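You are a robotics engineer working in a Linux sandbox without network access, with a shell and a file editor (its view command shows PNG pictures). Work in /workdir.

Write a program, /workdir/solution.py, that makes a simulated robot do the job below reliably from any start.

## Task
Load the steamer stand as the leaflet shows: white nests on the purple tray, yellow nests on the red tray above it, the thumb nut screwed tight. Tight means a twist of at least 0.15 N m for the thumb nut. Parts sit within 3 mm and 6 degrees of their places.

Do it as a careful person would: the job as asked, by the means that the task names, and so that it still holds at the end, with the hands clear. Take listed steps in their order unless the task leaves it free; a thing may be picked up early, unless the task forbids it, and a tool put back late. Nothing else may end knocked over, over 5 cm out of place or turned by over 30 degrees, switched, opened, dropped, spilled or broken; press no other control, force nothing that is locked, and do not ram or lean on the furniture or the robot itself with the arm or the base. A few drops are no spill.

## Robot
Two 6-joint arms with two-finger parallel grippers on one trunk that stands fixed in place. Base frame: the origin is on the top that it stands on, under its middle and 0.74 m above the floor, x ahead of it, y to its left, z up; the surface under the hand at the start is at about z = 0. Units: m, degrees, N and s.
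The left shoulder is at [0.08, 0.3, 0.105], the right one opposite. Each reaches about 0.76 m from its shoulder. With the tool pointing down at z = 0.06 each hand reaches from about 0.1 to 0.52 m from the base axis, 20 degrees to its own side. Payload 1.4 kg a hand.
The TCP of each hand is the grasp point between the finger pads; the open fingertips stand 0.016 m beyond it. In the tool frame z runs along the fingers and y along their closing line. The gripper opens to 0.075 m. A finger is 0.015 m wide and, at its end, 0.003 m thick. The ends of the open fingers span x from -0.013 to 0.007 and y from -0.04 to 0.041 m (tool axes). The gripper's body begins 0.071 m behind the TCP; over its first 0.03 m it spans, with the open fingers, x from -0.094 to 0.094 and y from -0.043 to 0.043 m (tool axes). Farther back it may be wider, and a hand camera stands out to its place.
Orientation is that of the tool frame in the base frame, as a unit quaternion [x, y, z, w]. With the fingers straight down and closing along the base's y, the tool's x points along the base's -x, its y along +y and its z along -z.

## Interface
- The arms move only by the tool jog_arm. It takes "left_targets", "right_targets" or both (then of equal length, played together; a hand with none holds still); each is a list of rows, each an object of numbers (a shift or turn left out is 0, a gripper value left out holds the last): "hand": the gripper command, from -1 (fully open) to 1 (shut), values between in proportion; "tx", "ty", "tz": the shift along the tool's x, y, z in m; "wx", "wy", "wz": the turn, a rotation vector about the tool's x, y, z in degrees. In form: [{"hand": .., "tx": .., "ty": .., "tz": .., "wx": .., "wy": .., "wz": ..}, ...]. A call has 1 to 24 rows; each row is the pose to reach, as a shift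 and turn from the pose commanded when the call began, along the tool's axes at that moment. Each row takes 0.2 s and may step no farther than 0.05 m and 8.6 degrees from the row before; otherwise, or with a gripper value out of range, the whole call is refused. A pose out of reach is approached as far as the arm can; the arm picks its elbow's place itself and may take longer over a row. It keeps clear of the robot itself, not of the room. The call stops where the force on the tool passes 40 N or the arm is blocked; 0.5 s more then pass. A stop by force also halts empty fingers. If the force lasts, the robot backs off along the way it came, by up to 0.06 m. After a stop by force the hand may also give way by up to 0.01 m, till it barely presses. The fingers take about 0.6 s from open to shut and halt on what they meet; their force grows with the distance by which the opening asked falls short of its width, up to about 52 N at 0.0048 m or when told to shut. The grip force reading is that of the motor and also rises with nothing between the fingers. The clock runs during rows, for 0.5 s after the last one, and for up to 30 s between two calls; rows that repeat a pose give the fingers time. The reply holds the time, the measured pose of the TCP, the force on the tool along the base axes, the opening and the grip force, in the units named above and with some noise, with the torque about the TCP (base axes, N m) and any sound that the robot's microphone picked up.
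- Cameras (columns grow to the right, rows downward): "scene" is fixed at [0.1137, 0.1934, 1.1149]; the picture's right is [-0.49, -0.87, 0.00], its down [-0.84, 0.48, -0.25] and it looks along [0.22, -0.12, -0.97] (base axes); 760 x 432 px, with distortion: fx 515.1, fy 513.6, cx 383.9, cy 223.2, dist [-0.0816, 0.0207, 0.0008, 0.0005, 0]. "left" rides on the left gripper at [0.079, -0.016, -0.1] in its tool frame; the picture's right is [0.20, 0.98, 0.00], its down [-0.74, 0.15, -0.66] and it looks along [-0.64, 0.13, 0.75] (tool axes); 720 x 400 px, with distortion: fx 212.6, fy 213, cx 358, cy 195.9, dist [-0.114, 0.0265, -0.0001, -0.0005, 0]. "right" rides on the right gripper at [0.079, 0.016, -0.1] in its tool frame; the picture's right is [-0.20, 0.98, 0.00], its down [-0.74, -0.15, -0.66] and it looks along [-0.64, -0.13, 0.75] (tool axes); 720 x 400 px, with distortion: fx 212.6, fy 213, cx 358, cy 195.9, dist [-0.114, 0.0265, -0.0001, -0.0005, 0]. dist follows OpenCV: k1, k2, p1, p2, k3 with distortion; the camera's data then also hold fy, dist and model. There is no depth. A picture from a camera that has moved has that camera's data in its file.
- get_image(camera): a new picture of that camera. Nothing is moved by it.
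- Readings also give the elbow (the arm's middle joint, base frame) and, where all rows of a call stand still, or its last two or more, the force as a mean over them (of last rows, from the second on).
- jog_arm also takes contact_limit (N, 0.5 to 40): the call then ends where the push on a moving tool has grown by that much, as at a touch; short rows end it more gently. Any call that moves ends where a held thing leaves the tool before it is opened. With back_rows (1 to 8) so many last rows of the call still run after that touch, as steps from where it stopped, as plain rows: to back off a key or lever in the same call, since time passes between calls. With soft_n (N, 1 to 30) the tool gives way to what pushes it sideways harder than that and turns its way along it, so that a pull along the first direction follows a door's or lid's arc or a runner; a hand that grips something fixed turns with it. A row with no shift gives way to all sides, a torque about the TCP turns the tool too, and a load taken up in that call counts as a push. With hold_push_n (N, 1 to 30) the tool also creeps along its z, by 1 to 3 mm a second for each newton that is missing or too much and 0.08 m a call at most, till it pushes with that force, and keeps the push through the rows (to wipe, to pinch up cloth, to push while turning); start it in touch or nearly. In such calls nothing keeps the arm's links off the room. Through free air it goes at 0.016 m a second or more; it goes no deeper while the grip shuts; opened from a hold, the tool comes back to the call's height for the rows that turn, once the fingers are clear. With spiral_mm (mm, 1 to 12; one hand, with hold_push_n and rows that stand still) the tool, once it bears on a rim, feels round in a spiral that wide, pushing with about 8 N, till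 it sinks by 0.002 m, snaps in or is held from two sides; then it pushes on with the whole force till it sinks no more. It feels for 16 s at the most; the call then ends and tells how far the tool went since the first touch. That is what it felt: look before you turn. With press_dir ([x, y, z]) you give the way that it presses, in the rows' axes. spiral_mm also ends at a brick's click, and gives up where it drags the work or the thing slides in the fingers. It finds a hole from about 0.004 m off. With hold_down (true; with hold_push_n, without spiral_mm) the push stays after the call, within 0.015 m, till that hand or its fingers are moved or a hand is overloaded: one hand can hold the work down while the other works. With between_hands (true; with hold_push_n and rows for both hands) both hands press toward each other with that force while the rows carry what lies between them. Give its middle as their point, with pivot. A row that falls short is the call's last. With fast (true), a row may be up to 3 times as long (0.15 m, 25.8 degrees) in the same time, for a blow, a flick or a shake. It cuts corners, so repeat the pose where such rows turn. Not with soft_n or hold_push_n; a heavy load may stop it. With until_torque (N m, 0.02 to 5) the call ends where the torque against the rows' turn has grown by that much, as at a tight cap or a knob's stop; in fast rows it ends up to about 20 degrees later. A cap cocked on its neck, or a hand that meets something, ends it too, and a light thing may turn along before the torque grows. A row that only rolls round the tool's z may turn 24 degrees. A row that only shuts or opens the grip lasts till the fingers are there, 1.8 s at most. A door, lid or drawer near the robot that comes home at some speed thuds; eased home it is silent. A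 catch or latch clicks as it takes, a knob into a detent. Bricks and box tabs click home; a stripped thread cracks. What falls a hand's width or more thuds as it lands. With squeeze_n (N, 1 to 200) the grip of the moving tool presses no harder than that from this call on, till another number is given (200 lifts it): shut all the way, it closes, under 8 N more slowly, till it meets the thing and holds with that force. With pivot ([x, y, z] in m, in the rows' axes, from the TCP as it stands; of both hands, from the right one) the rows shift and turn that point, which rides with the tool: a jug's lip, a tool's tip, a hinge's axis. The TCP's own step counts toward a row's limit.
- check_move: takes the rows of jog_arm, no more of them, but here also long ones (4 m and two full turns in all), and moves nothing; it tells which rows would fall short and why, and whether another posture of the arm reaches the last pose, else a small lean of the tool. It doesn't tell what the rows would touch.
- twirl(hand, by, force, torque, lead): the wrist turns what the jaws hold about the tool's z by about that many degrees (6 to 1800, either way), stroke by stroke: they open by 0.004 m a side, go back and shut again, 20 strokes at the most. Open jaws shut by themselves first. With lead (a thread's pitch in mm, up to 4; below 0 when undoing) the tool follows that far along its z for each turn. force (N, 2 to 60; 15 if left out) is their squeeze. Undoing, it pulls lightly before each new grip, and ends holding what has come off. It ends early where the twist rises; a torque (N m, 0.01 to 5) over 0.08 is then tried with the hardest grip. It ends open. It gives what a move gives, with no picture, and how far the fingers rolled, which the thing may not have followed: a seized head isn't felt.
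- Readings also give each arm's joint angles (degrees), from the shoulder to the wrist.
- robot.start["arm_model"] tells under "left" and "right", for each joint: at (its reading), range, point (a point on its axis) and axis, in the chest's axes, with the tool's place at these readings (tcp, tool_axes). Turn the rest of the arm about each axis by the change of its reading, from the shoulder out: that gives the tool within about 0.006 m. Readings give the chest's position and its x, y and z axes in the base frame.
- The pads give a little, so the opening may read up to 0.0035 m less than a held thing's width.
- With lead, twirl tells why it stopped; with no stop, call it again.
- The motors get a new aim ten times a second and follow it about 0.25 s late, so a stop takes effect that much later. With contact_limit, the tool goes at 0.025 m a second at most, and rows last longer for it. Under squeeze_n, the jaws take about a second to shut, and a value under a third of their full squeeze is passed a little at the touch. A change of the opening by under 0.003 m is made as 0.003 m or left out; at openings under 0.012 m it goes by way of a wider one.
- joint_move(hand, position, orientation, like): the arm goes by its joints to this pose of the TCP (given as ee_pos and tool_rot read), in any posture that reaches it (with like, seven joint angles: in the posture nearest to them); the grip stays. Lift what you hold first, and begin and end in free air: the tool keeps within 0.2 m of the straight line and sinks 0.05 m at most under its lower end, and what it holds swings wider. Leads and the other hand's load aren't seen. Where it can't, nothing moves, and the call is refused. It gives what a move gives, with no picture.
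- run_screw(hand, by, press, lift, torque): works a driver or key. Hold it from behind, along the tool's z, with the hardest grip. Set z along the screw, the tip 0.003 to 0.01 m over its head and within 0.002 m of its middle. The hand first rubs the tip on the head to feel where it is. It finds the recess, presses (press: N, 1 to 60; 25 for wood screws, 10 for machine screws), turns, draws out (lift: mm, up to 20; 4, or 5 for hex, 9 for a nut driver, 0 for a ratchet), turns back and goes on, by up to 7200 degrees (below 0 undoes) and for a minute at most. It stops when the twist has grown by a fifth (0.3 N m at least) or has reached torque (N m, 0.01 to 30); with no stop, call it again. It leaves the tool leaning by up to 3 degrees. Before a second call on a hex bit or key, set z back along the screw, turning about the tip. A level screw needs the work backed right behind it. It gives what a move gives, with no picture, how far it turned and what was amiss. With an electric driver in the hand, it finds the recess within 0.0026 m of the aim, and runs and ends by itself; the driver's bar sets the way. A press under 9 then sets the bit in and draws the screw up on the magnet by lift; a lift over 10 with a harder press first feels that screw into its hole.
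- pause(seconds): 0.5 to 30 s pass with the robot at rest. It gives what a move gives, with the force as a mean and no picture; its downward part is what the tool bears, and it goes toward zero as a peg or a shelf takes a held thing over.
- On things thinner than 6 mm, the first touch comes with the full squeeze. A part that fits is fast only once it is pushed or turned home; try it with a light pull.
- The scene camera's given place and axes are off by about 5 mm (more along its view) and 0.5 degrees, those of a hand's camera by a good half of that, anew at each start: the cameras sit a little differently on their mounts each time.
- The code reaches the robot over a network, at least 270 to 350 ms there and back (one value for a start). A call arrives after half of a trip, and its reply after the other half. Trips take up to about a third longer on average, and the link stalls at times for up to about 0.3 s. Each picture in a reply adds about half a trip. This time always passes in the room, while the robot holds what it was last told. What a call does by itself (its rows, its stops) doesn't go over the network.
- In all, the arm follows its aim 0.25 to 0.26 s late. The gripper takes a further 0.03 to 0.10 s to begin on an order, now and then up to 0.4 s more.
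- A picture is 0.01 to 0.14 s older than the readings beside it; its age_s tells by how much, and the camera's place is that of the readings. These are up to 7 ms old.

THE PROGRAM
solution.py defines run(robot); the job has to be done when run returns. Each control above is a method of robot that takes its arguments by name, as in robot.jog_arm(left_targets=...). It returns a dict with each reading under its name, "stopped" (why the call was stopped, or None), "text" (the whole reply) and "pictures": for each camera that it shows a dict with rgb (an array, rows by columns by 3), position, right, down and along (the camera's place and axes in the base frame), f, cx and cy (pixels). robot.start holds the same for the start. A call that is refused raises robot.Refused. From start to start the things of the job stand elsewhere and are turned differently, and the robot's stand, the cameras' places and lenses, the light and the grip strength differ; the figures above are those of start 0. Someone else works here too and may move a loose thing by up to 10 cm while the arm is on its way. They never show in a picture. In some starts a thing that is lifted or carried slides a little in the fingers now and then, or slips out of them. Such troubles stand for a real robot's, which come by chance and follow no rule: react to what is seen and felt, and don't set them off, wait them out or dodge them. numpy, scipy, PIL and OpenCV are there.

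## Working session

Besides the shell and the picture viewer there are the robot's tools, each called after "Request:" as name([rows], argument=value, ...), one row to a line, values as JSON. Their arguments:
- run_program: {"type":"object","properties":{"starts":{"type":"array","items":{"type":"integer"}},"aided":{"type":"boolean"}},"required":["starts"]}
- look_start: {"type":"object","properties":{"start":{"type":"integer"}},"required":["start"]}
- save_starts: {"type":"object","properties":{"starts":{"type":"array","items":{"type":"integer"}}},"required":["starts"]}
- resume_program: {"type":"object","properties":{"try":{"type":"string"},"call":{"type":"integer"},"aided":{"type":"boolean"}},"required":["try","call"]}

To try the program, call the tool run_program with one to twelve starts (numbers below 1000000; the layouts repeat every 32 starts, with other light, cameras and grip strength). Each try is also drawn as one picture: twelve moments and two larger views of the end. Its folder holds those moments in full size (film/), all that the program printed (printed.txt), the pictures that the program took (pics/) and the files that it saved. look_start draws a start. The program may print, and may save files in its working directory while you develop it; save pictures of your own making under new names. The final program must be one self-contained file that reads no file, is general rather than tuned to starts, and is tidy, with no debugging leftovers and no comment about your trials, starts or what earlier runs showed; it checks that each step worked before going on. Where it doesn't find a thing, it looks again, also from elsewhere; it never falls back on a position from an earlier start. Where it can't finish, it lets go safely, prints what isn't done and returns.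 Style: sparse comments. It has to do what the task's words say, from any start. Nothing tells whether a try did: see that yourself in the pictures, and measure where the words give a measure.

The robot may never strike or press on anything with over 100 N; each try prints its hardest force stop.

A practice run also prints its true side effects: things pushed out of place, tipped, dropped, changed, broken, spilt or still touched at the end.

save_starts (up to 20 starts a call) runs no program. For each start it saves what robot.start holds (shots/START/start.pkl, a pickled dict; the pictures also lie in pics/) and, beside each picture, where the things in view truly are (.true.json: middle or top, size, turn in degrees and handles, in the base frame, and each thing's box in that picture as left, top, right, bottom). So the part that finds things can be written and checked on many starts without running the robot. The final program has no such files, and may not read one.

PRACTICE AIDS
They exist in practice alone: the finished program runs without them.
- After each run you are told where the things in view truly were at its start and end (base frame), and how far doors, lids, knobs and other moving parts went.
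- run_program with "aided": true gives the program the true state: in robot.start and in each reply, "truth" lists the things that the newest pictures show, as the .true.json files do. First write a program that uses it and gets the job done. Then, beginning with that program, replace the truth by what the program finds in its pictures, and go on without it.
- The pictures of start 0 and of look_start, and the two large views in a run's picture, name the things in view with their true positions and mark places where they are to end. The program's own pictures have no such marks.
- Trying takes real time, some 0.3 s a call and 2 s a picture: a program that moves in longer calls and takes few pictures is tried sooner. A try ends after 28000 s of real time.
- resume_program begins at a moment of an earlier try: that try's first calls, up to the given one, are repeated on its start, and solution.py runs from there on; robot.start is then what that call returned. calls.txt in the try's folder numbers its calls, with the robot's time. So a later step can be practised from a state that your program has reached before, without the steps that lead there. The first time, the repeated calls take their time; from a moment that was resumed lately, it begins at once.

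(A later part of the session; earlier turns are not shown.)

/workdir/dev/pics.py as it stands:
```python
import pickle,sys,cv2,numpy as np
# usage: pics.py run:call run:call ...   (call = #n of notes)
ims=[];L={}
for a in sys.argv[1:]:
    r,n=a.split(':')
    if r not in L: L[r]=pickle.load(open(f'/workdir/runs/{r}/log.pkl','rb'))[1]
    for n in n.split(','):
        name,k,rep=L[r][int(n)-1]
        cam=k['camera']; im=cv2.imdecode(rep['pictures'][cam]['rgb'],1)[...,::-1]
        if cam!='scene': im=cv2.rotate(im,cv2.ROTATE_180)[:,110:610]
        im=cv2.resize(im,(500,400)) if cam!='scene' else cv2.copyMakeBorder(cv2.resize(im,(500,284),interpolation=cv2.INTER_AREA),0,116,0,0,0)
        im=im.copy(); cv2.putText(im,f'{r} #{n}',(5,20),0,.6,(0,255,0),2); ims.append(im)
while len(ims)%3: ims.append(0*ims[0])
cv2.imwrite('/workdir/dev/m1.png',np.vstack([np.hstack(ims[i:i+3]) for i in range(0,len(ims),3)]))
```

Request:
run_program(starts=[226,245,258,277,260,263,266,269,272,275,281,287], aided=true)

```text
start 226: the program ran to its end; ended at 1743 s after 804 calls; force stops 0; side effects: none; picture: runs/030_start226/film.png
truly, at the start (base frame, m): steamer stand middle [0.179, -0.017, 0.074], turned -54.0 degrees; purple lined steaming tray middle [0.336, 0.234, 0.025], turned 1.0 degrees; white noodle nest middle [0.499, -0.033, 0.009], turned 83.0 degrees; white noodle nest middle [0.352, 0.03, 0.009], turned -54.0 degrees; white noodle nest middle [0.638, 0.26, 0.009], turned 45.0 degrees; white noodle nest middle [0.49, 0.075, 0.009], turned 114.0 degrees; red lined steaming tray middle [0.236, -0.343, 0.025], turned -173.0 degrees; yellow noodle nest middle [0.457, -0.207, 0.009], turned -28.0 degrees; yellow noodle nest middle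 [0.41, -0.117, 0.009], turned 8.0 degrees; yellow noodle nest middle [0.49, -0.311, 0.009], turned -166.0 degrees; yellow noodle nest middle [0.426, -0.501, 0.009], turned 138.0 degrees; thumb nut middle [0.215, -0.187, 0.012], turned -77.0 degrees; plunger cap middle [0.375, 0.41, 0.011], turned 90.0 degrees; plunger peg middle [0.375, 0.485, 0.053], turned 90.0 degrees; stiff dough ball middle [0.265, 0.445, 0.023], turned 90.0 degrees; stiff dough ball middle [0.265, 0.505, 0.023], turned 90.0 degrees
truly, at the end (base frame, m): purple lined steaming tray middle [0.179, -0.017, 0.057], turned -53.0 degrees; red lined steaming tray middle [0.179, -0.017, 0.107], turned -55.0 degrees; yellow noodle nest middle [0.144, 0.031, 0.097], turned 99.0 degrees; yellow noodle nest middle [0.132, -0.049, 0.097], turned -16.0 degrees; yellow noodle nest middle [0.225, 0.018, 0.097], turned -140.0 degrees; yellow noodle nest middle [0.211, -0.064, 0.097], turned -24.0 degrees; thumb nut middle [0.179, -0.017, 0.144], turned -138.0 degrees; stiff dough ball middle [0.265, 0.565, 0.023], turned 90.0 degrees; stiff dough ball middle [0.265, 0.505, 0.023], turned 90.0 degrees; stiff dough ball middle [0.265, 0.445, 0.023], turned 90.0 degrees; plunger peg middle [0.375, 0.485, 0.053], turned 90.0 degrees; knurled collar middle [0.375, 0.575, 0.007], turned 90.0 degrees; plunger cap middle [0.375, 0.41, 0.011], turned 90.0 degrees
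the right arm stopped: stopped in row 7 (right hand): the held thing left the tool; the commanded pose is now the measured one
the yellow nest has slipped out of the hand
the right arm stopped: stopped in row 11 (right hand): the held thing left the tool; the commanded pose is now the measured one
the yellow nest has slipped out of the hand
The stand is loaded and the thumb nut is tight.

start 245: the program ran to its end; ended at 2153 s after 1033 calls; force stops 0; side effects: none; picture: runs/030_start245/film.png
truly, at the start (base frame, m): steamer stand middle [0.21, -0.198, 0.074], turned 84.0 degrees; purple lined steaming tray middle [0.201, 0.067, 0.025], turned -121.0 degrees; white noodle nest middle [0.377, -0.152, 0.009], turned -21.0 degrees; white noodle nest middle [0.455, -0.037, 0.009], turned -23.0 degrees; white noodle nest middle [0.415, 0.047, 0.009], turned 170.0 degrees; white noodle nest middle [0.427, 0.175, 0.009], turned 131.0 degrees; red lined steaming tray middle [0.181, -0.496, 0.025], turned 164.0 degrees; yellow noodle nest middle [0.469, -0.176, 0.009], turned 168.0 degrees; yellow noodle nest middle [0.414, -0.401, 0.009], turned -7.0 degrees; yellow noodle nest middle [0.414, -0.261, 0.009], turned 175.0 degrees; yellow noodle nest middle [0.597, -0.466, 0.009], turned 54.0 degrees; thumb nut middle [0.322, -0.326, 0.012], turned -20.0 degrees; plunger peg middle [0.325, 0.335, 0.053], turned 90.0 degrees; plunger cap middle [0.325, 0.26, 0.011], turned 90.0 degrees; pale plunger bar middle [0.435, 0.39, 0.008], turned -91.0 degrees; knurled collar middle [0.325, 0.425, 0.007], turned 90.0 degrees
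truly, at the end (base frame, m): steamer stand middle [0.21, -0.198, 0.074], turned 84.0 degrees; purple lined steaming tray middle [0.21, -0.198, 0.057], turned -96.0 degrees; white noodle nest middle [0.269, -0.204, 0.047], turned -15.0 degrees; white noodle nest middle [0.154, -0.193, 0.047], turned -13.0 degrees; white noodle nest middle [0.205, -0.255, 0.047], turned -155.0 degrees; white noodle nest middle [0.217, -0.14, 0.047], turned 66.0 degrees; red lined steaming tray middle [0.211, -0.198, 0.107], turned -95.0 degrees; yellow noodle nest middle [0.27, -0.204, 0.097], turned -171.0 degrees; yellow noodle nest middle [0.218, -0.14, 0.097], turned 44.0 degrees; yellow noodle nest middle [0.205, -0.255, 0.097], turned -154.0 degrees; yellow noodle nest middle [0.154, -0.193, 0.097], turned 66.0 degrees; thumb nut middle [0.269, -0.141, 0.105], turned -54.0 degrees; stiff dough ball middle [0.215, 0.415, 0.023], turned 90.0 degrees; stiff dough ball middle [0.215, 0.355, 0.023], turned 90.0 degrees; stiff dough ball middle [0.215, 0.295, 0.023], turned 90.0 degrees; knurled collar middle [0.325, 0.425, 0.007], turned 90.0 degrees
the thumb nut is not on the stud
the thumb nut is not to be seen
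the thumb nut is not to be seen
the thumb nut is not to be seen
the thumb nut is not to be seen
the thumb nut is not to be seen
the thumb nut is not to be seen
the thumb nut is not to be seen
Not done: the thumb nut is not in place; the thumb nut is not tight

start 258: the program ran to its end; ended at 1630 s after 764 calls; force stops 0; side effects: none; picture: runs/030_start258/film.png
truly, at the start (base frame, m): steamer stand middle [0.179, -0.017, 0.074], turned -54.0 degrees; purple lined steaming tray middle [0.336, 0.234, 0.025], turned 1.0 degrees; white noodle nest middle [0.499, -0.033, 0.009], turned 83.0 degrees; white noodle nest middle [0.352, 0.03, 0.009], turned -54.0 degrees; white noodle nest middle [0.638, 0.26, 0.009], turned 45.0 degrees; white noodle nest middle [0.49, 0.075, 0.009], turned 114.0 degrees; red lined steaming tray middle [0.236, -0.343, 0.025], turned -173.0 degrees; yellow noodle nest middle [0.457, -0.207, 0.009], turned -28.0 degrees; yellow noodle nest middle [0.41, -0.117, 0.009], turned 8.0 degrees; yellow noodle nest middle [0.49, -0.311, 0.009], turned -166.0 degrees; yellow noodle nest middle [0.426, -0.501, 0.009], turned 138.0 degrees; thumb nut middle [0.215, -0.187, 0.012], turned -77.0 degrees; plunger cap middle [0.375, 0.41, 0.011], turned 90.0 degrees; plunger peg middle [0.375, 0.485, 0.053], turned 90.0 degrees; stiff dough ball middle [0.265, 0.445, 0.023], turned 90.0 degrees; stiff dough ball middle [0.265, 0.505, 0.023], turned 90.0 degrees
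truly, at the end (base frame, m): steamer stand middle [0.179, -0.017, 0.074], turned -55.0 degrees; purple lined steaming tray middle [0.179, -0.018, 0.057], turned -53.0 degrees; white noodle nest middle [0.132, -0.053, 0.047], turned 137.0 degrees; white noodle nest middle [0.226, 0.016, 0.047], turned -20.0 degrees; white noodle nest middle [0.144, 0.029, 0.047], turned -10.0 degrees; white noodle nest middle [0.214, -0.065, 0.047], turned 143.0 degrees; red lined steaming tray middle [0.179, -0.017, 0.107], turned -145.0 degrees; yellow noodle nest middle [0.133, -0.051, 0.097], turned -1.0 degrees; yellow noodle nest middle [0.147, 0.029, 0.097], turned 85.0 degrees; yellow noodle nest middle [0.214, -0.065, 0.097], turned -49.0 degrees; yellow noodle nest middle [0.226, 0.016, 0.097], turned -130.0 degrees; thumb nut middle [0.179, -0.017, 0.144], turned -43.0 degrees; stiff dough ball middle [0.265, 0.565, 0.023], turned 90.0 degrees; stiff dough ball middle [0.265, 0.505, 0.023], turned 90.0 degrees; stiff dough ball middle [0.265, 0.445, 0.023], turned 90.0 degrees; plunger peg middle [0.375, 0.485, 0.053], turned 90.0 degrees
the stand has moved
the right arm stopped: stopped in row 7 (right hand): the held thing left the tool; the commanded pose is now the measured one
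the red tray has slipped out of the hand
The stand is loaded and the thumb nut is tight.

start 277: the program ran to its end; ended at 1664 s after 772 calls; force stops 0; side effects: none; picture: runs/030_start277/film.png
truly, at the start (base frame, m): steamer stand middle [0.21, -0.198, 0.074], turned 84.0 degrees; purple lined steaming tray middle [0.201, 0.067, 0.025], turned -121.0 degrees; white noodle nest middle [0.377, -0.152, 0.009], turned -21.0 degrees; white noodle nest middle [0.455, -0.037, 0.009], turned -23.0 degrees; white noodle nest middle [0.415, 0.047, 0.009], turned 170.0 degrees; white noodle nest middle [0.427, 0.175, 0.009], turned 131.0 degrees; red lined steaming tray middle [0.181, -0.496, 0.025], turned 164.0 degrees; yellow noodle nest middle [0.469, -0.176, 0.009], turned 168.0 degrees; yellow noodle nest middle [0.414, -0.401, 0.009], turned -7.0 degrees; yellow noodle nest middle [0.414, -0.261, 0.009], turned 175.0 degrees; thumb nut middle [0.322, -0.326, 0.012], turned -20.0 degrees; plunger peg middle [0.325, 0.335, 0.053], turned 90.0 degrees; plunger cap middle [0.325, 0.26, 0.011], turned 90.0 degrees; pale plunger bar middle [0.435, 0.39, 0.008], turned -91.0 degrees; knurled collar middle [0.325, 0.425, 0.007], turned 90.0 degrees; stiff dough ball middle [0.215, 0.295, 0.023], turned 90.0 degrees
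truly, at the end (base frame, m): steamer stand middle [0.211, -0.198, 0.074], turned 84.0 degrees; purple lined steaming tray middle [0.211, -0.199, 0.057], turned -97.0 degrees; white noodle nest middle [0.154, -0.192, 0.047], turned -11.0 degrees; white noodle nest middle [0.217, -0.14, 0.047], turned 60.0 degrees; red lined steaming tray middle [0.211, -0.198, 0.107], turned 174.0 degrees; yellow noodle nest middle [0.27, -0.203, 0.097], turned -170.0 degrees; yellow noodle nest middle [0.218, -0.139, 0.097], turned 39.0 degrees; yellow noodle nest middle [0.206, -0.255, 0.097], turned -169.0 degrees; yellow noodle nest middle [0.154, -0.192, 0.097], turned 69.0 degrees; thumb nut middle [0.211, -0.198, 0.144], turned 68.0 degrees; stiff dough ball middle [0.215, 0.415, 0.023], turned 90.0 degrees; six-sided die ring middle [0.22, 0.72, 0.018], turned -90.0 degrees; stiff dough ball middle [0.215, 0.355, 0.023], turned 90.0 degrees; stiff dough ball middle [0.215, 0.295, 0.023], turned 90.0 degrees; knurled collar middle [0.325, 0.425, 0.007], turned 90.0 degrees; plunger peg middle [0.325, 0.335, 0.053], turned 90.0 degrees
the right arm stopped: stopped in row 5 (right hand): the held thing left the tool; the commanded pose is now the measured one
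the red tray has slipped out of the hand
the right arm stopped: right hand out of reach, approached as far as the arm can
The stand is loaded and the thumb nut is tight.

start 260: the program ran to its end; ended at 1428 s after 653 calls; force stops 0; side effects: none; picture: runs/030_start260/film.png
truly, at the start (base frame, m): steamer stand middle [0.361, 0.082, 0.074], turned 138.0 degrees; purple lined steaming tray middle [0.425, 0.348, 0.025], turned 25.0 degrees; white noodle nest middle [0.467, -0.039, 0.009], turned 5.0 degrees; white noodle nest middle [0.572, 0.079, 0.009], turned 75.0 degrees; white noodle nest middle [0.547, 0.203, 0.009], turned 99.0 degrees; white noodle nest middle [0.657, 0.167, 0.009], turned -171.0 degrees; red lined steaming tray middle [0.13, -0.098, 0.025], turned -44.0 degrees; yellow noodle nest middle [0.29, 0.211, 0.009], turned -104.0 degrees; yellow noodle nest middle [0.372, -0.334, 0.009], turned -68.0 degrees; yellow noodle nest middle [0.326, -0.178, 0.009], turned 127.0 degrees; yellow noodle nest middle [0.252, -0.275, 0.009], turned -136.0 degrees; thumb nut middle [0.28, -0.011, 0.012], turned -95.0 degrees; stiff dough ball middle [0.643, 0.481, 0.023], turned 45.0 degrees; plunger cap middle [0.697, 0.378, 0.011], turned 45.0 degrees; steamer leaflet middle [0.602, -0.122, 0.133], turned -135.0 degrees; stiff dough ball middle [0.686, 0.523, 0.023], turned 45.0 degrees
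truly, at the end (base frame, m): steamer stand middle [0.361, 0.082, 0.074], turned 138.0 degrees; purple lined steaming tray middle [0.361, 0.083, 0.057], turned -41.0 degrees; white noodle nest middle [0.323, 0.04, 0.047], turned 8.0 degrees; white noodle nest middle [0.317, 0.12, 0.047], turned 69.0 degrees; red lined steaming tray middle [0.362, 0.082, 0.107], turned 48.0 degrees; yellow noodle nest middle [0.319, 0.121, 0.097], turned -82.0 degrees; yellow noodle nest middle [0.403, 0.043, 0.097], turned 34.0 degrees; yellow noodle nest middle [0.4, 0.124, 0.097], turned 73.0 degrees; yellow noodle nest middle [0.323, 0.04, 0.097], turned -64.0 degrees; thumb nut middle [0.361, 0.082, 0.144], turned -110.0 degrees
The stand is loaded and the thumb nut is tight.

start 263: the program ran to its end; ended at 1642 s after 730 calls; force stops 0; side effects: none; picture: runs/030_start263/film.png
truly, at the start (base frame, m): steamer stand middle [0.345, 0.135, 0.074], turned -91.0 degrees; purple lined steaming tray middle [0.264, 0.367, 0.025], turned -25.0 degrees; white noodle nest middle [0.489, 0.299, 0.009], turned -20.0 degrees; white noodle nest middle [0.465, 0.397, 0.009], turned 111.0 degrees; white noodle nest middle [0.47, 0.526, 0.009], turned -125.0 degrees; white noodle nest middle [0.583, 0.439, 0.009], turned 146.0 degrees; red lined steaming tray middle [0.208, -0.094, 0.025], turned 161.0 degrees; yellow noodle nest middle [0.531, 0.13, 0.009], turned 82.0 degrees; yellow noodle nest middle [0.398, -0.038, 0.009], turned 110.0 degrees; yellow noodle nest middle [0.41, -0.127, 0.009], turned -98.0 degrees; yellow noodle nest middle [0.646, -0.15, 0.009], turned -68.0 degrees; thumb nut middle [0.151, 0.073, 0.012], turned -25.0 degrees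; steamer leaflet middle [0.678, 0.156, 0.133], turned -90.0 degrees; plunger cap middle [0.375, 0.61, 0.011], turned 90.0 degrees; stiff dough ball middle [0.265, 0.645, 0.023], turned 90.0 degrees; plunger peg middle [0.375, 0.685, 0.053], turned 90.0 degrees
truly, at the end (base frame, m): purple lined steaming tray middle [0.346, 0.134, 0.057], turned -91.0 degrees; red lined steaming tray middle [0.346, 0.134, 0.107], turned 179.0 degrees; yellow noodle nest middle [0.405, 0.134, 0.097], turned 148.0 degrees; yellow noodle nest middle [0.347, 0.191, 0.097], turned 50.0 degrees; yellow noodle nest middle [0.346, 0.076, 0.097], turned -72.0 degrees; yellow noodle nest middle [0.287, 0.135, 0.097], turned -66.0 degrees; thumb nut middle [0.345, 0.135, 0.144], turned -67.0 degrees; stiff dough ball middle [0.265, 0.645, 0.023], turned 90.0 degrees; stiff dough ball middle [0.265, 0.705, 0.023], turned 90.0 degrees; stiff dough ball middle [0.265, 0.765, 0.023], turned 90.0 degrees; plunger peg middle [0.375, 0.685, 0.053], turned 90.0 degrees; plunger cap middle [0.375, 0.61, 0.011], turned 90.0 degrees
the left arm stopped: stopped in row 5 (left hand): the held thing left the tool; the commanded pose is now the measured one
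the yellow nest has slipped out of the hand
the left arm stopped: stopped in row 7 (left hand): the held thing left the tool; the commanded pose is now the measured one
the yellow nest has slipped out of the hand
The stand is loaded and the thumb nut is tight.

start 266: the program ran to its end; ended at 1745 s after 822 calls; force stops 0; side effects: none; picture: runs/030_start266/film.png
truly, at the start (base frame, m): steamer stand middle [0.337, -0.213, 0.074], turned -73.0 degrees; purple lined steaming tray middle [0.284, 0.056, 0.025], turned 14.0 degrees; white noodle nest middle [0.519, -0.18, 0.009], turned 93.0 degrees; white noodle nest middle [0.506, -0.094, 0.009], turned 134.0 degrees; white noodle nest middle [0.502, 0.033, 0.009], turned 177.0 degrees; white noodle nest middle [0.588, 0.078, 0.009], turned -154.0 degrees; red lined steaming tray middle [0.216, -0.572, 0.025], turned 142.0 degrees; yellow noodle nest middle [0.493, -0.278, 0.009], turned -121.0 degrees; yellow noodle nest middle [0.449, -0.369, 0.009], turned 79.0 degrees; yellow noodle nest middle [0.428, -0.489, 0.009], turned 54.0 degrees; yellow noodle nest middle [0.505, -0.623, 0.009], turned 168.0 degrees; thumb nut middle [0.158, -0.307, 0.012], turned -156.0 degrees; plunger peg middle [0.375, 0.285, 0.053], turned 90.0 degrees; plunger cap middle [0.375, 0.21, 0.011], turned 90.0 degrees; knurled collar middle [0.375, 0.375, 0.007], turned 90.0 degrees; pale plunger bar middle [0.485, 0.34, 0.008], turned -91.0 degrees
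truly, at the end (base frame, m): steamer stand middle [0.337, -0.213, 0.074], turned -73.0 degrees; purple lined steaming tray middle [0.338, -0.213, 0.057], turned -73.0 degrees; white noodle nest middle [0.392, -0.196, 0.047], turned 35.0 degrees; white noodle nest middle [0.356, -0.268, 0.047], turned -34.0 degrees; white noodle nest middle [0.282, -0.23, 0.047], turned 166.0 degrees; white noodle nest middle [0.32, -0.157, 0.047], turned -165.0 degrees; red lined steaming tray middle [0.338, -0.213, 0.107], turned -161.0 degrees; yellow noodle nest middle [0.319, -0.159, 0.097], turned 96.0 degrees; yellow noodle nest middle [0.284, -0.232, 0.097], turned 109.0 degrees; yellow noodle nest middle [0.357, -0.268, 0.097], turned 57.0 degrees; yellow noodle nest middle [0.393, -0.194, 0.097], turned -148.0 degrees; thumb nut middle [0.337, -0.213, 0.144], turned -91.0 degrees; six-sided die ring middle [0.27, 0.67, 0.018], turned -90.0 degrees; stiff dough ball middle [0.265, 0.365, 0.023], turned 90.0 degrees; stiff dough ball middle [0.265, 0.305, 0.023], turned 90.0 degrees
something has moved while the arms were calibrated
The stand is loaded and the thumb nut is tight.

start 269: the program ran to its end; ended at 1274 s after 606 calls; force stops 0; side effects: none; picture: runs/030_start269/film.png
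truly, at the start (base frame, m): steamer stand middle [0.352, -0.217, 0.074], turned -91.0 degrees; purple lined steaming tray middle [0.22, 0.047, 0.025], turned -166.0 degrees; white noodle nest middle [0.508, -0.178, 0.009], turned -91.0 degrees; white noodle nest middle [0.439, -0.066, 0.009], turned 139.0 degrees; white noodle nest middle [0.543, 0.045, 0.009], turned 49.0 degrees; red lined steaming tray middle [0.21, -0.531, 0.025], turned -62.0 degrees; yellow noodle nest middle [0.484, -0.252, 0.009], turned 90.0 degrees; yellow noodle nest middle [0.396, -0.359, 0.009], turned -179.0 degrees; yellow noodle nest middle [0.397, -0.471, 0.009], turned -162.0 degrees; yellow noodle nest middle [0.541, -0.666, 0.009], turned -176.0 degrees; thumb nut middle [0.224, -0.345, 0.012], turned 125.0 degrees; plunger peg middle [0.375, 0.285, 0.053], turned 90.0 degrees; plunger cap middle [0.375, 0.21, 0.011], turned 90.0 degrees; knurled collar middle [0.375, 0.375, 0.007], turned 90.0 degrees; pale plunger bar middle [0.485, 0.34, 0.008], turned -91.0 degrees; stiff dough ball middle [0.265, 0.305, 0.023], turned 90.0 degrees
truly, at the end (base frame, m): steamer stand middle [0.352, -0.217, 0.074], turned -91.0 degrees; purple lined steaming tray middle [0.352, -0.216, 0.057], turned -179.0 degrees; white noodle nest middle [0.409, -0.217, 0.047], turned -105.0 degrees; white noodle nest middle [0.352, -0.158, 0.047], turned 153.0 degrees; white noodle nest middle [0.351, -0.275, 0.047], turned 11.0 degrees; white noodle nest middle [0.294, -0.217, 0.047], turned 19.0 degrees; red lined steaming tray middle [0.352, -0.217, 0.107], turned -3.0 degrees; yellow noodle nest middle [0.41, -0.22, 0.097], turned 81.0 degrees; yellow noodle nest middle [0.356, -0.158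, 0.097], turned -91.0 degrees; yellow noodle nest middle [0.295, -0.213, 0.097], turned -125.0 degrees; thumb nut middle [0.352, -0.217, 0.144], turned 170.0 degrees; six-sided die ring middle [0.27, 0.67, 0.018], turned -90.0 degrees; stiff dough ball middle [0.265, 0.365, 0.023], turned 90.0 degrees; stiff dough ball middle [0.265, 0.305, 0.023], turned 90.0 degrees
The stand is loaded and the thumb nut is tight.

start 272: the program ran to its end; ended at 1285 s after 622 calls; force stops 0; side effects: none; picture: runs/030_start272/film.png
truly, at the start (base frame, m): steamer stand middle [0.322, -0.115, 0.074], turned -81.0 degrees; purple lined steaming tray middle [0.229, 0.139, 0.025], turned 75.0 degrees; white noodle nest middle [0.489, -0.054, 0.009], turned 86.0 degrees; white noodle nest middle [0.562, 0.226, 0.009], turned -137.0 degrees; white noodle nest middle [0.423, 0.063, 0.009], turned 106.0 degrees; white noodle nest middle [0.413, 0.209, 0.009], turned 30.0 degrees; red lined steaming tray middle [0.296, -0.52, 0.025], turned -153.0 degrees; yellow noodle nest middle [0.408, -0.292, 0.009], turned -148.0 degrees; yellow noodle nest middle [0.262, -0.305, 0.009], turned -13.0 degrees; yellow noodle nest middle [0.498, -0.323, 0.009], turned 172.0 degrees; yellow noodle nest middle [0.55, -0.463, 0.009], turned -138.0 degrees; thumb nut middle [0.141, -0.154, 0.012], turned -57.0 degrees; plunger cap middle [0.375, 0.31, 0.011], turned 90.0 degrees; plunger peg middle [0.375, 0.385, 0.053], turned 90.0 degrees; stiff dough ball middle [0.265, 0.345, 0.023], turned 90.0 degrees; stiff dough ball middle [0.265, 0.405, 0.023], turned 90.0 degrees
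truly, at the end (base frame, m): steamer stand middle [0.322, -0.115, 0.074], turned -81.0 degrees; purple lined steaming tray middle [0.322, -0.115, 0.057], turned 7.0 degrees; white noodle nest middle [0.328, -0.173, 0.047], turned -168.0 degrees; white noodle nest middle [0.317, -0.057, 0.047], turned 154.0 degrees; white noodle nest middle [0.379, -0.109, 0.047], turned 56.0 degrees; white noodle nest middle [0.264, -0.12, 0.047], turned 36.0 degrees; red lined steaming tray middle [0.322, -0.114, 0.107], turned -82.0 degrees; yellow noodle nest middle [0.314, -0.058, 0.097], turned -91.0 degrees; yellow noodle nest middle [0.265, -0.122, 0.097], turned 25.0 degrees; yellow noodle nest middle [0.33, -0.173, 0.097], turned -108.0 degrees; yellow noodle nest middle [0.38, -0.106, 0.097], turned -127.0 degrees; thumb nut middle [0.322, -0.115, 0.144], turned -154.0 degrees; stiff dough ball middle [0.265, 0.465, 0.023], turned 90.0 degrees; stiff dough ball middle [0.265, 0.405, 0.023], turned 90.0 degrees; stiff dough ball middle [0.265, 0.345, 0.023], turned 90.0 degrees; six-sided die ring middle [0.27, 0.77, 0.018], turned -90.0 degrees
The stand is loaded and the thumb nut is tight.

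start 275: the program ran to its end; ended at 1480 s after 690 calls; force stops 0; side effects: none; picture: runs/030_start275/film.png
truly, at the start (base frame, m): steamer stand middle [0.325, 0.059, 0.074], turned -88.0 degrees; purple lined steaming tray middle [0.27, 0.287, 0.025], turned 65.0 degrees; white noodle nest middle [0.478, 0.197, 0.009], turned -107.0 degrees; white noodle nest middle [0.633, 0.369, 0.009], turned -103.0 degrees; white noodle nest middle [0.504, 0.31, 0.009], turned 160.0 degrees; white noodle nest middle [0.494, 0.423, 0.009], turned 48.0 degrees; red lined steaming tray middle [0.307, -0.268, 0.025], turned 73.0 degrees; yellow noodle nest middle [0.467, 0.094, 0.009], turned -130.0 degrees; yellow noodle nest middle [0.494, -0.034, 0.009], turned 151.0 degrees; yellow noodle nest middle [0.497, -0.13, 0.009], turned 157.0 degrees; yellow noodle nest middle [0.608, -0.241, 0.009], turned 116.0 degrees; thumb nut middle [0.227, -0.073, 0.012], turned 57.0 degrees; plunger cap middle [0.375, 0.51, 0.011], turned 90.0 degrees; stiff dough ball middle [0.265, 0.545, 0.023], turned 90.0 degrees; plunger peg middle [0.375, 0.585, 0.053], turned 90.0 degrees; stiff dough ball middle [0.265, 0.605, 0.023], turned 90.0 degrees
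truly, at the end (base frame, m): purple lined steaming tray middle [0.324, 0.059, 0.057], turned 2.0 degrees; red lined steaming tray middle [0.324, 0.059, 0.107], turned 91.0 degrees; yellow noodle nest middle [0.323, 0.118, 0.097], turned -131.0 degrees; yellow noodle nest middle [0.267, 0.059, 0.097], turned 161.0 degrees; yellow noodle nest middle [0.383, 0.061, 0.097], turned -167.0 degrees; yellow noodle nest middle [0.325, 0.002, 0.097], turned 147.0 degrees; thumb nut middle [0.325, 0.059, 0.144], turned 38.0 degrees; stiff dough ball middle [0.265, 0.545, 0.023], turned 90.0 degrees; stiff dough ball middle [0.265, 0.605, 0.023], turned 90.0 degrees; stiff dough ball middle [0.265, 0.665, 0.023], turned 90.0 degrees; plunger peg middle [0.375, 0.585, 0.053], turned 90.0 degrees; plunger cap middle [0.375, 0.51, 0.011], turned 90.0 degrees; knurled collar middle [0.375, 0.675, 0.007], turned 90.0 degrees
the right arm stopped: stopped in row 6 (right hand): the held thing left the tool; the commanded pose is now the measured one
the yellow nest has slipped out of the hand
The stand is loaded and the thumb nut is tight.

start 281: the program ran to its end; ended at 1658 s after 758 calls; force stops 0; side effects: none; picture: runs/030_start281/film.png
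truly, at the start (base frame, m): steamer stand middle [0.342, 0.169, 0.074], turned -87.0 degrees; purple lined steaming tray middle [0.287, 0.43, 0.025], turned -6.0 degrees; white noodle nest middle [0.495, 0.165, 0.009], turned -169.0 degrees; white noodle nest middle [0.144, 0.14, 0.009], turned 75.0 degrees; white noodle nest middle [0.465, 0.382, 0.009], turned 42.0 degrees; white noodle nest middle [0.445, 0.524, 0.009], turned 14.0 degrees; red lined steaming tray middle [0.278, -0.14, 0.025], turned -101.0 degrees; yellow noodle nest middle [0.503, 0.287, 0.009], turned 168.0 degrees; yellow noodle nest middle [0.503, 0.034, 0.009], turned 128.0 degrees; yellow noodle nest middle [0.541, -0.082, 0.009], turned -165.0 degrees; yellow noodle nest middle [0.577, -0.195, 0.009], turned 112.0 degrees; thumb nut middle [0.173, 0.057, 0.012], turned 132.0 degrees; steamer leaflet middle [0.666, 0.219, 0.133], turned -92.0 degrees; plunger cap middle [0.375, 0.61, 0.011], turned 90.0 degrees; stiff dough ball middle [0.265, 0.645, 0.023], turned 90.0 degrees; plunger peg middle [0.375, 0.685, 0.053], turned 90.0 degrees
truly, at the end (base frame, m): purple lined steaming tray middle [0.366, 0.235, 0.057], turned -7.0 degrees; red lined steaming tray middle [0.366, 0.235, 0.107], turned -6.0 degrees; yellow noodle nest middle [0.372, 0.292, 0.097], turned 7.0 degrees; yellow noodle nest middle [0.424, 0.229, 0.097], turned 147.0 degrees; yellow noodle nest middle [0.31, 0.242, 0.097], turned -133.0 degrees; yellow noodle nest middle [0.36, 0.178, 0.097], turned 162.0 degrees; thumb nut middle [0.365, 0.235, 0.144], turned 172.0 degrees; stiff dough ball middle [0.265, 0.645, 0.023], turned 90.0 degrees; stiff dough ball middle [0.265, 0.705, 0.023], turned 90.0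 degrees; stiff dough ball middle [0.265, 0.765, 0.023], turned 90.0 degrees; plunger peg middle [0.375, 0.685, 0.053], turned 90.0 degrees; plunger cap middle [0.375, 0.61, 0.011], turned 90.0 degrees
something has moved while the arms were calibrated
The stand is loaded and the thumb nut is tight.

start 287: the program ran to its end; ended at 1537 s after 698 calls; force stops 0; side effects: none; picture: runs/030_start287/film.png
truly, at the start (base frame, m): steamer stand middle [0.285, 0.183, 0.074], turned 94.0 degrees; purple lined steaming tray middle [0.215, 0.465, 0.025], turned -12.0 degrees; white noodle nest middle [0.395, 0.351, 0.009], turned 100.0 degrees; white noodle nest middle [0.391, 0.48, 0.009], turned -136.0 degrees; white noodle nest middle [0.493, 0.32, 0.009], turned -169.0 degrees; white noodle nest middle [0.663, 0.453, 0.009], turned -116.0 degrees; red lined steaming tray middle [0.314, -0.109, 0.025], turned -122.0 degrees; yellow noodle nest middle [0.425, 0.132, 0.009], turned 80.0 degrees; yellow noodle nest middle [0.5, 0.046, 0.009], turned -165.0 degrees; yellow noodle nest middle [0.594, -0.122, 0.009], turned 99.0 degrees; yellow noodle nest middle [0.637, -0.218, 0.009], turned 12.0 degrees; thumb nut middle [0.247, 0.308, 0.012], turned 158.0 degrees; steamer leaflet middle [0.657, 0.157, 0.133], turned -90.0 degrees; plunger cap middle [0.375, 0.61, 0.011], turned 90.0 degrees; stiff dough ball middle [0.265, 0.645, 0.023], turned 90.0 degrees; plunger peg middle [0.375, 0.685, 0.053], turned 90.0 degrees
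truly, at the end (base frame, m): purple lined steaming tray middle [0.285, 0.183, 0.057], turned -86.0 degrees; white noodle nest middle [0.289, 0.124, 0.047], turned 138.0 degrees; white noodle nest middle [0.228, 0.179, 0.047], turned -169.0 degrees; red lined steaming tray middle [0.285, 0.183, 0.107], turned -86.0 degrees; yellow noodle nest middle [0.344, 0.187, 0.097], turned 34.0 degrees; yellow noodle nest middle [0.282, 0.241, 0.097], turned 150.0 degrees; yellow noodle nest middle [0.288, 0.126, 0.097], turned 143.0 degrees; yellow noodle nest middle [0.228, 0.181, 0.097], turned 44.0 degrees; thumb nut middle [0.285, 0.183, 0.144], turned 59.0 degrees; stiff dough ball middle [0.265, 0.645, 0.023], turned 90.0 degrees; stiff dough ball middle [0.265, 0.705, 0.023], turned 90.0 degrees; plunger peg middle [0.375, 0.685, 0.053], turned 90.0 degrees; plunger cap middle [0.375, 0.61, 0.011], turned 90.0 degrees
the stand has moved
The stand is loaded and the thumb nut is tight.
```

```bash
cd /workdir && python dev/score.py 030; grep -n "nut" runs/030_start245/notes.txt | grep -v "find \|match" | head -70; grep -n "on stud\|TROUBLE" runs/030_start245/notes.txt
```

```text
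030_start226 2 1 0 1 | 1 2 2 1 | tray tilts [0, 0] nut z 0.144 stud tries 8 lowered 8 troubles ['#375', '#438']
030_start245 1 1 1 2 | 1 2 2 1 | tray tilts [0, 0] nut z 0.105 stud tries 3 lowered 9 troubles ['#491', '#540', '#587', '#684', '#779', '#886', '#935', '#1029']
030_start258 1 1 1 1 | 2 2 1 2 | tray tilts [0, 0] nut z 0.144 stud tries 3 lowered 9 troubles ['#167', '#396']
030_start260 1 1 1 1 | 1 0 1 2 | tray tilts [0, 0] nut z 0.144 stud tries 3 lowered 9 troubles []
030_start263 1 1 0 1 | 1 1 1 1 | tray tilts [0, 0] nut z 0.144 stud tries 3 lowered 9 troubles ['#355', '#414']
030_start266 1 1 1 1 | 1 0 0 1 | tray tilts [0, 0] nut z 0.144 stud tries 3 lowered 9 troubles ['#141']
030_start269 0 2 2 1 | 0 1 1 1 | tray tilts [0, 0] nut z 0.144 stud tries 3 lowered 9 troubles []
030_start272 1 2 2 1 | 2 1 1 0 | tray tilts [0, 0] nut z 0.144 stud tries 3 lowered 9 troubles []
030_start275 1 1 1 1 | 1 1 1 1 | tray tilts [0, 0] nut z 0.144 stud tries 5 lowered 8 troubles ['#406']
030_start277 1 1 2 1 | 1 1 2 2 | tray tilts [0, 0] nut z 0.144 stud tries 6 lowered 9 troubles ['#305', '#547']
030_start281 0 1 1 0 | 0 1 2 1 | tray tilts [0, 0] nut z 0.144 stud tries 4 lowered 8 troubles ['#139']
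030_start287 1 1 1 1 | 1 1 1 2 | tray tilts [0, 0] nut z 0.144 stud tries 3 lowered 10 troubles ['#188']
610: 885.7 #452 plan nut [[2.1]] [[7.6]] 0 0
611: 885.7 #452 chosen nut right tilt 20 cost 2.1 [ 0.33 -0.32  0.  ] -> [ 0.21 -0.19  0.13]
615: 894.4 #456 measured right nut off 1.3 from 0.18 mark 23 TRUE [0.322, -0.326, 0.012] err [ 6.34 11.1  -0.07] yaw -20/-0 tilt 0
617: 896.8 #458 measured right nut off 1.8 from 0.16 mark 23 TRUE [0.322, -0.326, 0.012] err [ 6.49 11.44 -0.08] yaw -20/0 tilt 0
619: 899.1 #460 measured right nut off 1.9 from 0.15 mark 23 TRUE [0.322, -0.326, 0.012] err [ 6.59 11.48 -0.07] yaw -20/0 tilt 0
621: 902.3 #461 gripped nut width 33.0 10.3
622: 902.3 #462 hold nut [55] 63 [-0.4   2.12 -0.01] [-0.01 -0.01  0.  ]
624: 905.1 #464 hold nut [60] 60 [ 0.01 -0.12  0.17] [-0.01  0.03 -0.  ]
630: 911.7 #468 hold nut [56] 63 [ 0.    0.04 -0.26] [0.08 0.01 0.  ]
634: 914.1 #470 hold nut [51] 61 [0.01 0.08 0.14] [0.01 0.06 0.  ]
640: 921.8 #475 hold nut [55] 76 [-5.31 -0.04  1.5 ] [ 0.14 20.01 -0.09]
657: 956.6 #491 TROUBLE the thumb nut is not on the stud ['    ~~~~~~~~~~~~^^', '    snug, gap = self.stroke(arm, tilt, heading, -angle, .2, .2)', '  File "solution.py", line 1914, in stroke']
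686:1051.0 #536 plan nut [[inf]] [[11.5]] 0 0
687:1051.0 #536 chosen nut right tilt -30 cost 7.0 [ 0.25 -0.29  0.  ] -> [ 0.32 -0.31  0.  ]
701:1063.3 #540 TROUBLE the thumb nut is not to be seen ['    ~~~~~~~~~~~~~^^^^^^^^^^^^^^^^^^^^^^^^^^^^^^^^^^^^^^^^^', '    return self.confirm(arm, part, .02)', '  File "solution.py", line 1561, in confirm']
730:1151.3 #583 plan nut [[inf]] [[12.4]] 0 0
731:1151.3 #583 chosen nut right tilt -5 cost 6.6 [ 0.25 -0.29  0.  ] -> [ 0.32 -0.31  0.  ]
741:1163.1 #587 TROUBLE the thumb nut is not to be seen ['    ~~~~~~~~~~~~~^^^^^^^^^^^^^^^^^^^^^^^^^^^^^^^^^^^^^^^^^', '    return self.confirm(arm, part, .02)', '  File "solution.py", line 1561, in confirm']
803:1358.1 #677 plan nut [[inf]] [[15.6]] 0 0
804:1358.1 #677 chosen nut right tilt -5 cost 8.0 [ 0.22 -0.08  0.  ] -> [ 0.32 -0.31  0.  ]
817:1384.1 #684 TROUBLE the thumb nut is not to be seen ['    ~~~~~~~~~~~~~^^^^^^^^^^^^^^^^^^^^^^^^^^^^^^^^^^^^^^^^^', '    return self.confirm(arm, part, .02)', '  File "solution.py", line 1561, in confirm']
880:1588.2 #775 plan nut [[8.8]] [[10.3]] 0 0
881:1588.2 #775 chosen nut left tilt 45 cost 8.8 [ 0.31 -0.11  0.  ] -> [ 0.21 -0.19  0.13]
896:1595.4 #779 TROUBLE the thumb nut is not to be seen ['    ~~~~~~~~~~~~~^^^^^^^^^^^^^^^^^^^^^^^^^^^^^^^^^^^^^^^^^', '    return self.confirm(arm, part, .02)', '  File "solution.py", line 1561, in confirm']
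957:1788.9 #869 plan nut [[inf]] [[13.2]] 0 0
958:1788.9 #869 chosen nut right tilt -5 cost 7.8 [ 0.26 -0.09  0.  ] -> [0.32 0.01 0.  ]
972:1812.3 #876 measured right nut off 102.3 from 0.22 mark None TRUE [0.269, -0.141, 0.105] err [ 91.81  23.73 -74.  ] yaw -54/2 tilt 158
973:1816.3 #878 plan nut [[1.7]] [[7.7]] 0 0
974:1816.3 #878 chosen nut right tilt 20 cost 1.7 [ 0.36 -0.12  0.02] -> [ 0.21 -0.19  0.13]
996:1828.7 #886 TROUBLE the thumb nut is not to be seen ['    ~~~~~~~~~^^^^^^^^^^^^^^^^^', '    self.confirm(arm, part, .004)', '  File "solution.py", line 1561, in confirm']
1019:1920.1 #930 plan nut [[2.1]] [[7.9]] 0 0
1020:1920.1 #930 chosen nut right tilt 15 cost 2.1 [ 0.36 -0.12  0.02] -> [ 0.21 -0.19  0.13]
1030:1934.0 #935 TROUBLE the thumb nut is not to be seen ['    ~~~~~~~~~~~~~^^^^^^^^^^^^^^^^^^^^^^^^^^^^^^^^^^^^^^^^^', '    return self.confirm(arm, part, .02)', '  File "solution.py", line 1561, in confirm']
1091:2130.0 #1025 plan nut [[9.3]] [[12.7]] 0 0
1092:2130.0 #1025 chosen nut left tilt 45 cost 9.3 [ 0.21 -0.08  0.  ] -> [ 0.21 -0.19  0.13]
1107:2138.0 #1029 TROUBLE the thumb nut is not to be seen ['    ~~~~~~~~~~~~~^^^^^^^^^^^^^^^^^^^^^^^^^^^^^^^^^^^^^^^^^', '    return self.confirm(arm, part, .02)', '  File "solution.py", line 1561, in confirm']
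211: 369.5 #170 on stud [ -0.21  -1.08 -10.83] [-1.0, 3.2, -3.4]
430: 675.5 #329 on stud [ 1.88  1.06 -6.09] [0.8, 1.3, 1.0]
642: 921.8 #475 on stud [ 5.41  3.2  -4.55] [-0.5, -0.2, 0.9]
657: 956.6 #491 TROUBLE the thumb nut is not on the stud ['    ~~~~~~~~~~~~^^', '    snug, gap = self.stroke(arm, tilt, heading, -angle, .2, .2)', '  File "solution.py", line 1914, in stroke']
701:1063.3 #540 TROUBLE the thumb nut is not to be seen ['    ~~~~~~~~~~~~~^^^^^^^^^^^^^^^^^^^^^^^^^^^^^^^^^^^^^^^^^', '    return self.confirm(arm, part, .02)', '  File "solution.py", line 1561, in confirm']
741:1163.1 #587 TROUBLE the thumb nut is not to be seen ['    ~~~~~~~~~~~~~^^^^^^^^^^^^^^^^^^^^^^^^^^^^^^^^^^^^^^^^^', '    return self.confirm(arm, part, .02)', '  File "solution.py", line 1561, in confirm']
817:1384.1 #684 TROUBLE the thumb nut is not to be seen ['    ~~~~~~~~~~~~~^^^^^^^^^^^^^^^^^^^^^^^^^^^^^^^^^^^^^^^^^', '    return self.confirm(arm, part, .02)', '  File "solution.py", line 1561, in confirm']
896:1595.4 #779 TROUBLE the thumb nut is not to be seen ['    ~~~~~~~~~~~~~^^^^^^^^^^^^^^^^^^^^^^^^^^^^^^^^^^^^^^^^^', '    return self.confirm(arm, part, .02)', '  File "solution.py", line 1561, in confirm']
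996:1828.7 #886 TROUBLE the thumb nut is not to be seen ['    ~~~~~~~~~^^^^^^^^^^^^^^^^^', '    self.confirm(arm, part, .004)', '  File "solution.py", line 1561, in confirm']
1030:1934.0 #935 TROUBLE the thumb nut is not to be seen ['    ~~~~~~~~~~~~~^^^^^^^^^^^^^^^^^^^^^^^^^^^^^^^^^^^^^^^^^', '    return self.confirm(arm, part, .02)', '  File "solution.py", line 1561, in confirm']
1107:2138.0 #1029 TROUBLE the thumb nut is not to be seen ['    ~~~~~~~~~~~~~^^^^^^^^^^^^^^^^^^^^^^^^^^^^^^^^^^^^^^^^^', '    return self.confirm(arm, part, .02)', '  File "solution.py", line 1561, in confirm']
```

```bash
cd /workdir && sed -n 620,660p runs/030_start245/notes.txt | cut -c1-220; sed -n 462,492p runs/030_start245/calls.txt | cut -c1-160; python dev/pics.py 030_start245:464,468,470,475
```

```text
 899.1 #460    settle [-0.28  0.26 -0.08  0.    0.03  0.16]
 902.3 #461 gripped nut width 33.0 10.3
 902.3 #462 hold nut [55] 63 [-0.4   2.12 -0.01] [-0.01 -0.01  0.  ]
 902.3 #462    held TRUE [0.321, -0.324, 0.012] err [ 7.18 10.9  -0.07] yaw -20/40 tilt 0 lean 0.1 pad [-0.5  -2.13 16.23]
 905.1 #464 hold nut [60] 60 [ 0.01 -0.12  0.17] [-0.01  0.03 -0.  ]
 905.1 #464    held TRUE [0.323, -0.325, 0.046] err [ 6.69 11.56 -0.71] yaw -20/40 tilt 0 lean 0.2 pad [-0.52 -2.01 16.06]
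 905.1 #464 travel right 52 gap 14.7
 908.9 #466 travel right 19 gap 18.5
 911.7 #468 match right red 58 62 [-0.68  0.13  0.94] [ 0.25 -0.1   0.11] True
 911.7 #468 measured right red off 0.7 from 0.21 mark 24 TRUE [0.211, -0.198, 0.107] err [2.99 9.43 0.1 ] yaw -95/176 tilt 0
 911.7 #468 hold nut [56] 63 [ 0.    0.04 -0.26] [0.08 0.01 0.  ]
 911.7 #468    held TRUE [0.211, -0.197, 0.178] err [ 2.42  9.5  -0.64] yaw -24/36 tilt 0 lean 0.1 pad [-0.52 -2.02 16.32]
 914.1 #470 match right red 57 63 [0.26 0.58 0.49] [ 0.14 -0.42 -0.12] True
 914.1 #470 measured right red off 0.6 from 0.20 mark 24 TRUE [0.211, -0.198, 0.107] err [2.86 9.16 0.21] yaw -95/176 tilt 0
 914.1 #470 hold nut [51] 61 [0.01 0.08 0.14] [0.01 0.06 0.  ]
 914.1 #470    held TRUE [0.209, -0.199, 0.169] err [ 2.63  8.93 -0.3 ] yaw -24/36 tilt 3 lean 2.9 pad [-0.55 -2.1  16.18]
 914.1 #470    settle [-1.21 -1.03  0.    0.07 -0.05 -0.01]
 916.2 #471    settle [ 2.34  0.12  0.    0.09 -0.02 -0.03]
 917.8 #472    settle [ 0.62 -1.21  0.    0.11  0.1  -0.33]
 919.4 #473    settle [-0.26 -0.31  0.    0.2   0.13 -0.55]
 921.8 #475 hold nut [55] 76 [-5.31 -0.04  1.5 ] [ 0.14 20.01 -0.09]
 921.8 #475    held TRUE [0.215, -0.195, 0.157] err [ 3.51  8.93 -1.68] yaw -26/37 tilt 22 lean 21.6 pad [-0.55 -2.02 15.43]
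 921.8 #475 on stud [ 5.41  3.2  -4.55] [-0.5, -0.2, 0.9]
 935.9 #481 match right red 49 72 [ 1.45  0.7  -0.85] [ 0.24 -0.18 -0.09] True
 935.9 #481 measured right red off 1.6 from 0.17 mark 24 TRUE [0.211, -0.198, 0.107] err [2.81 9.13 0.02] yaw -95/176 tilt 0
 935.9 #481 gap 37 109 7.04 TRUE [0.269, -0.141, 0.105] err [-55.15 -47.82  46.02] yaw -54/176 tilt 158 TRUE [0.211, -0.198, 0.107] err [2.81 9.13 0.02] yaw -95/176 tilt 0
 938.3 #482 CHECKPOINT 11 after call 482
 938.3 #482 swing right [ 20.   95.8 125. ]
 938.3 #482 travel right 33 gap 14.2
 938.3 #483 travel right 33 gap 14.2
 942.7 #485 match right red 57 61 [-0.49  0.37  0.3 ] [ 0.24 -0.11 -0.35] True
 942.7 #485 measured right red off 0.6 from 0.21 mark 24 TRUE [0.211, -0.198, 0.107] err [2.93 9.01 0.1 ] yaw -95/176 tilt 0
 949.1 #488 match right red 68 70 [-0.09  0.39  0.23] [-0.43 -0.1  -0.1 ] True
 949.1 #488 measured right red off 0.4 from 0.19 mark 24 TRUE [0.211, -0.198, 0.107] err [2.95 8.9  0.09] yaw -95/176 tilt 0
 949.1 #488 gap 39 103 6.84 TRUE [0.269, -0.141, 0.105] err [-54.99 -48.07  46.09] yaw -54/176 tilt 158 TRUE [0.211, -0.198, 0.107] err [2.95 8.9  0.09] yaw -95/176 tilt 0
 949.1 #488    settle [-1.46 -1.3   0.49 -0.05 -0.01 -0.05]
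 951.3 #489    settle [ 0.99  0.78  0.61  0.3  -0.09 -0.1 ]
 956.6 #491 TROUBLE the thumb nut is not on the stud ['    ~~~~~~~~~~~~^^', '    snug, gap = self.stroke(arm, tilt, heading, -angle, .2, .2)', '  File "solution.py", line 1914, in stroke']
 960.2 #493 travel right 145 gap 35.7
 970.2 #495 travel left 42 gap 39.2
 978.8 #499 travel left 53 gap 39.6
462 902.7 s get_image
463 905.1 s jog_arm
464 905.4 s get_image
465 908.9 s jog_arm
466 909.2 s get_image
467 911.7 s jog_arm
468 912.0 s get_image
469 914.1 s jog_arm
470 914.3 s get_image
471 916.2 s jog_arm
472 917.8 s jog_arm
473 919.4 s jog_arm
474 921.8 s jog_arm
475 922.1 s get_image
476 927.5 s jog_arm
477 932.3 s jog_arm
478 933.3 s jog_arm
479 934.5 s jog_arm
480 935.9 s jog_arm
481 936.2 s get_image
482 938.3 s jog_arm
483 939.1 s get_image
484 942.7 s jog_arm
485 943.0 s get_image
486 945.3 s jog_arm
487 949.1 s jog_arm
488 949.4 s get_image
489 951.3 s jog_arm
490 952.9 s jog_arm
491 956.6 s jog_arm
492 957.8 s jog_arm
```

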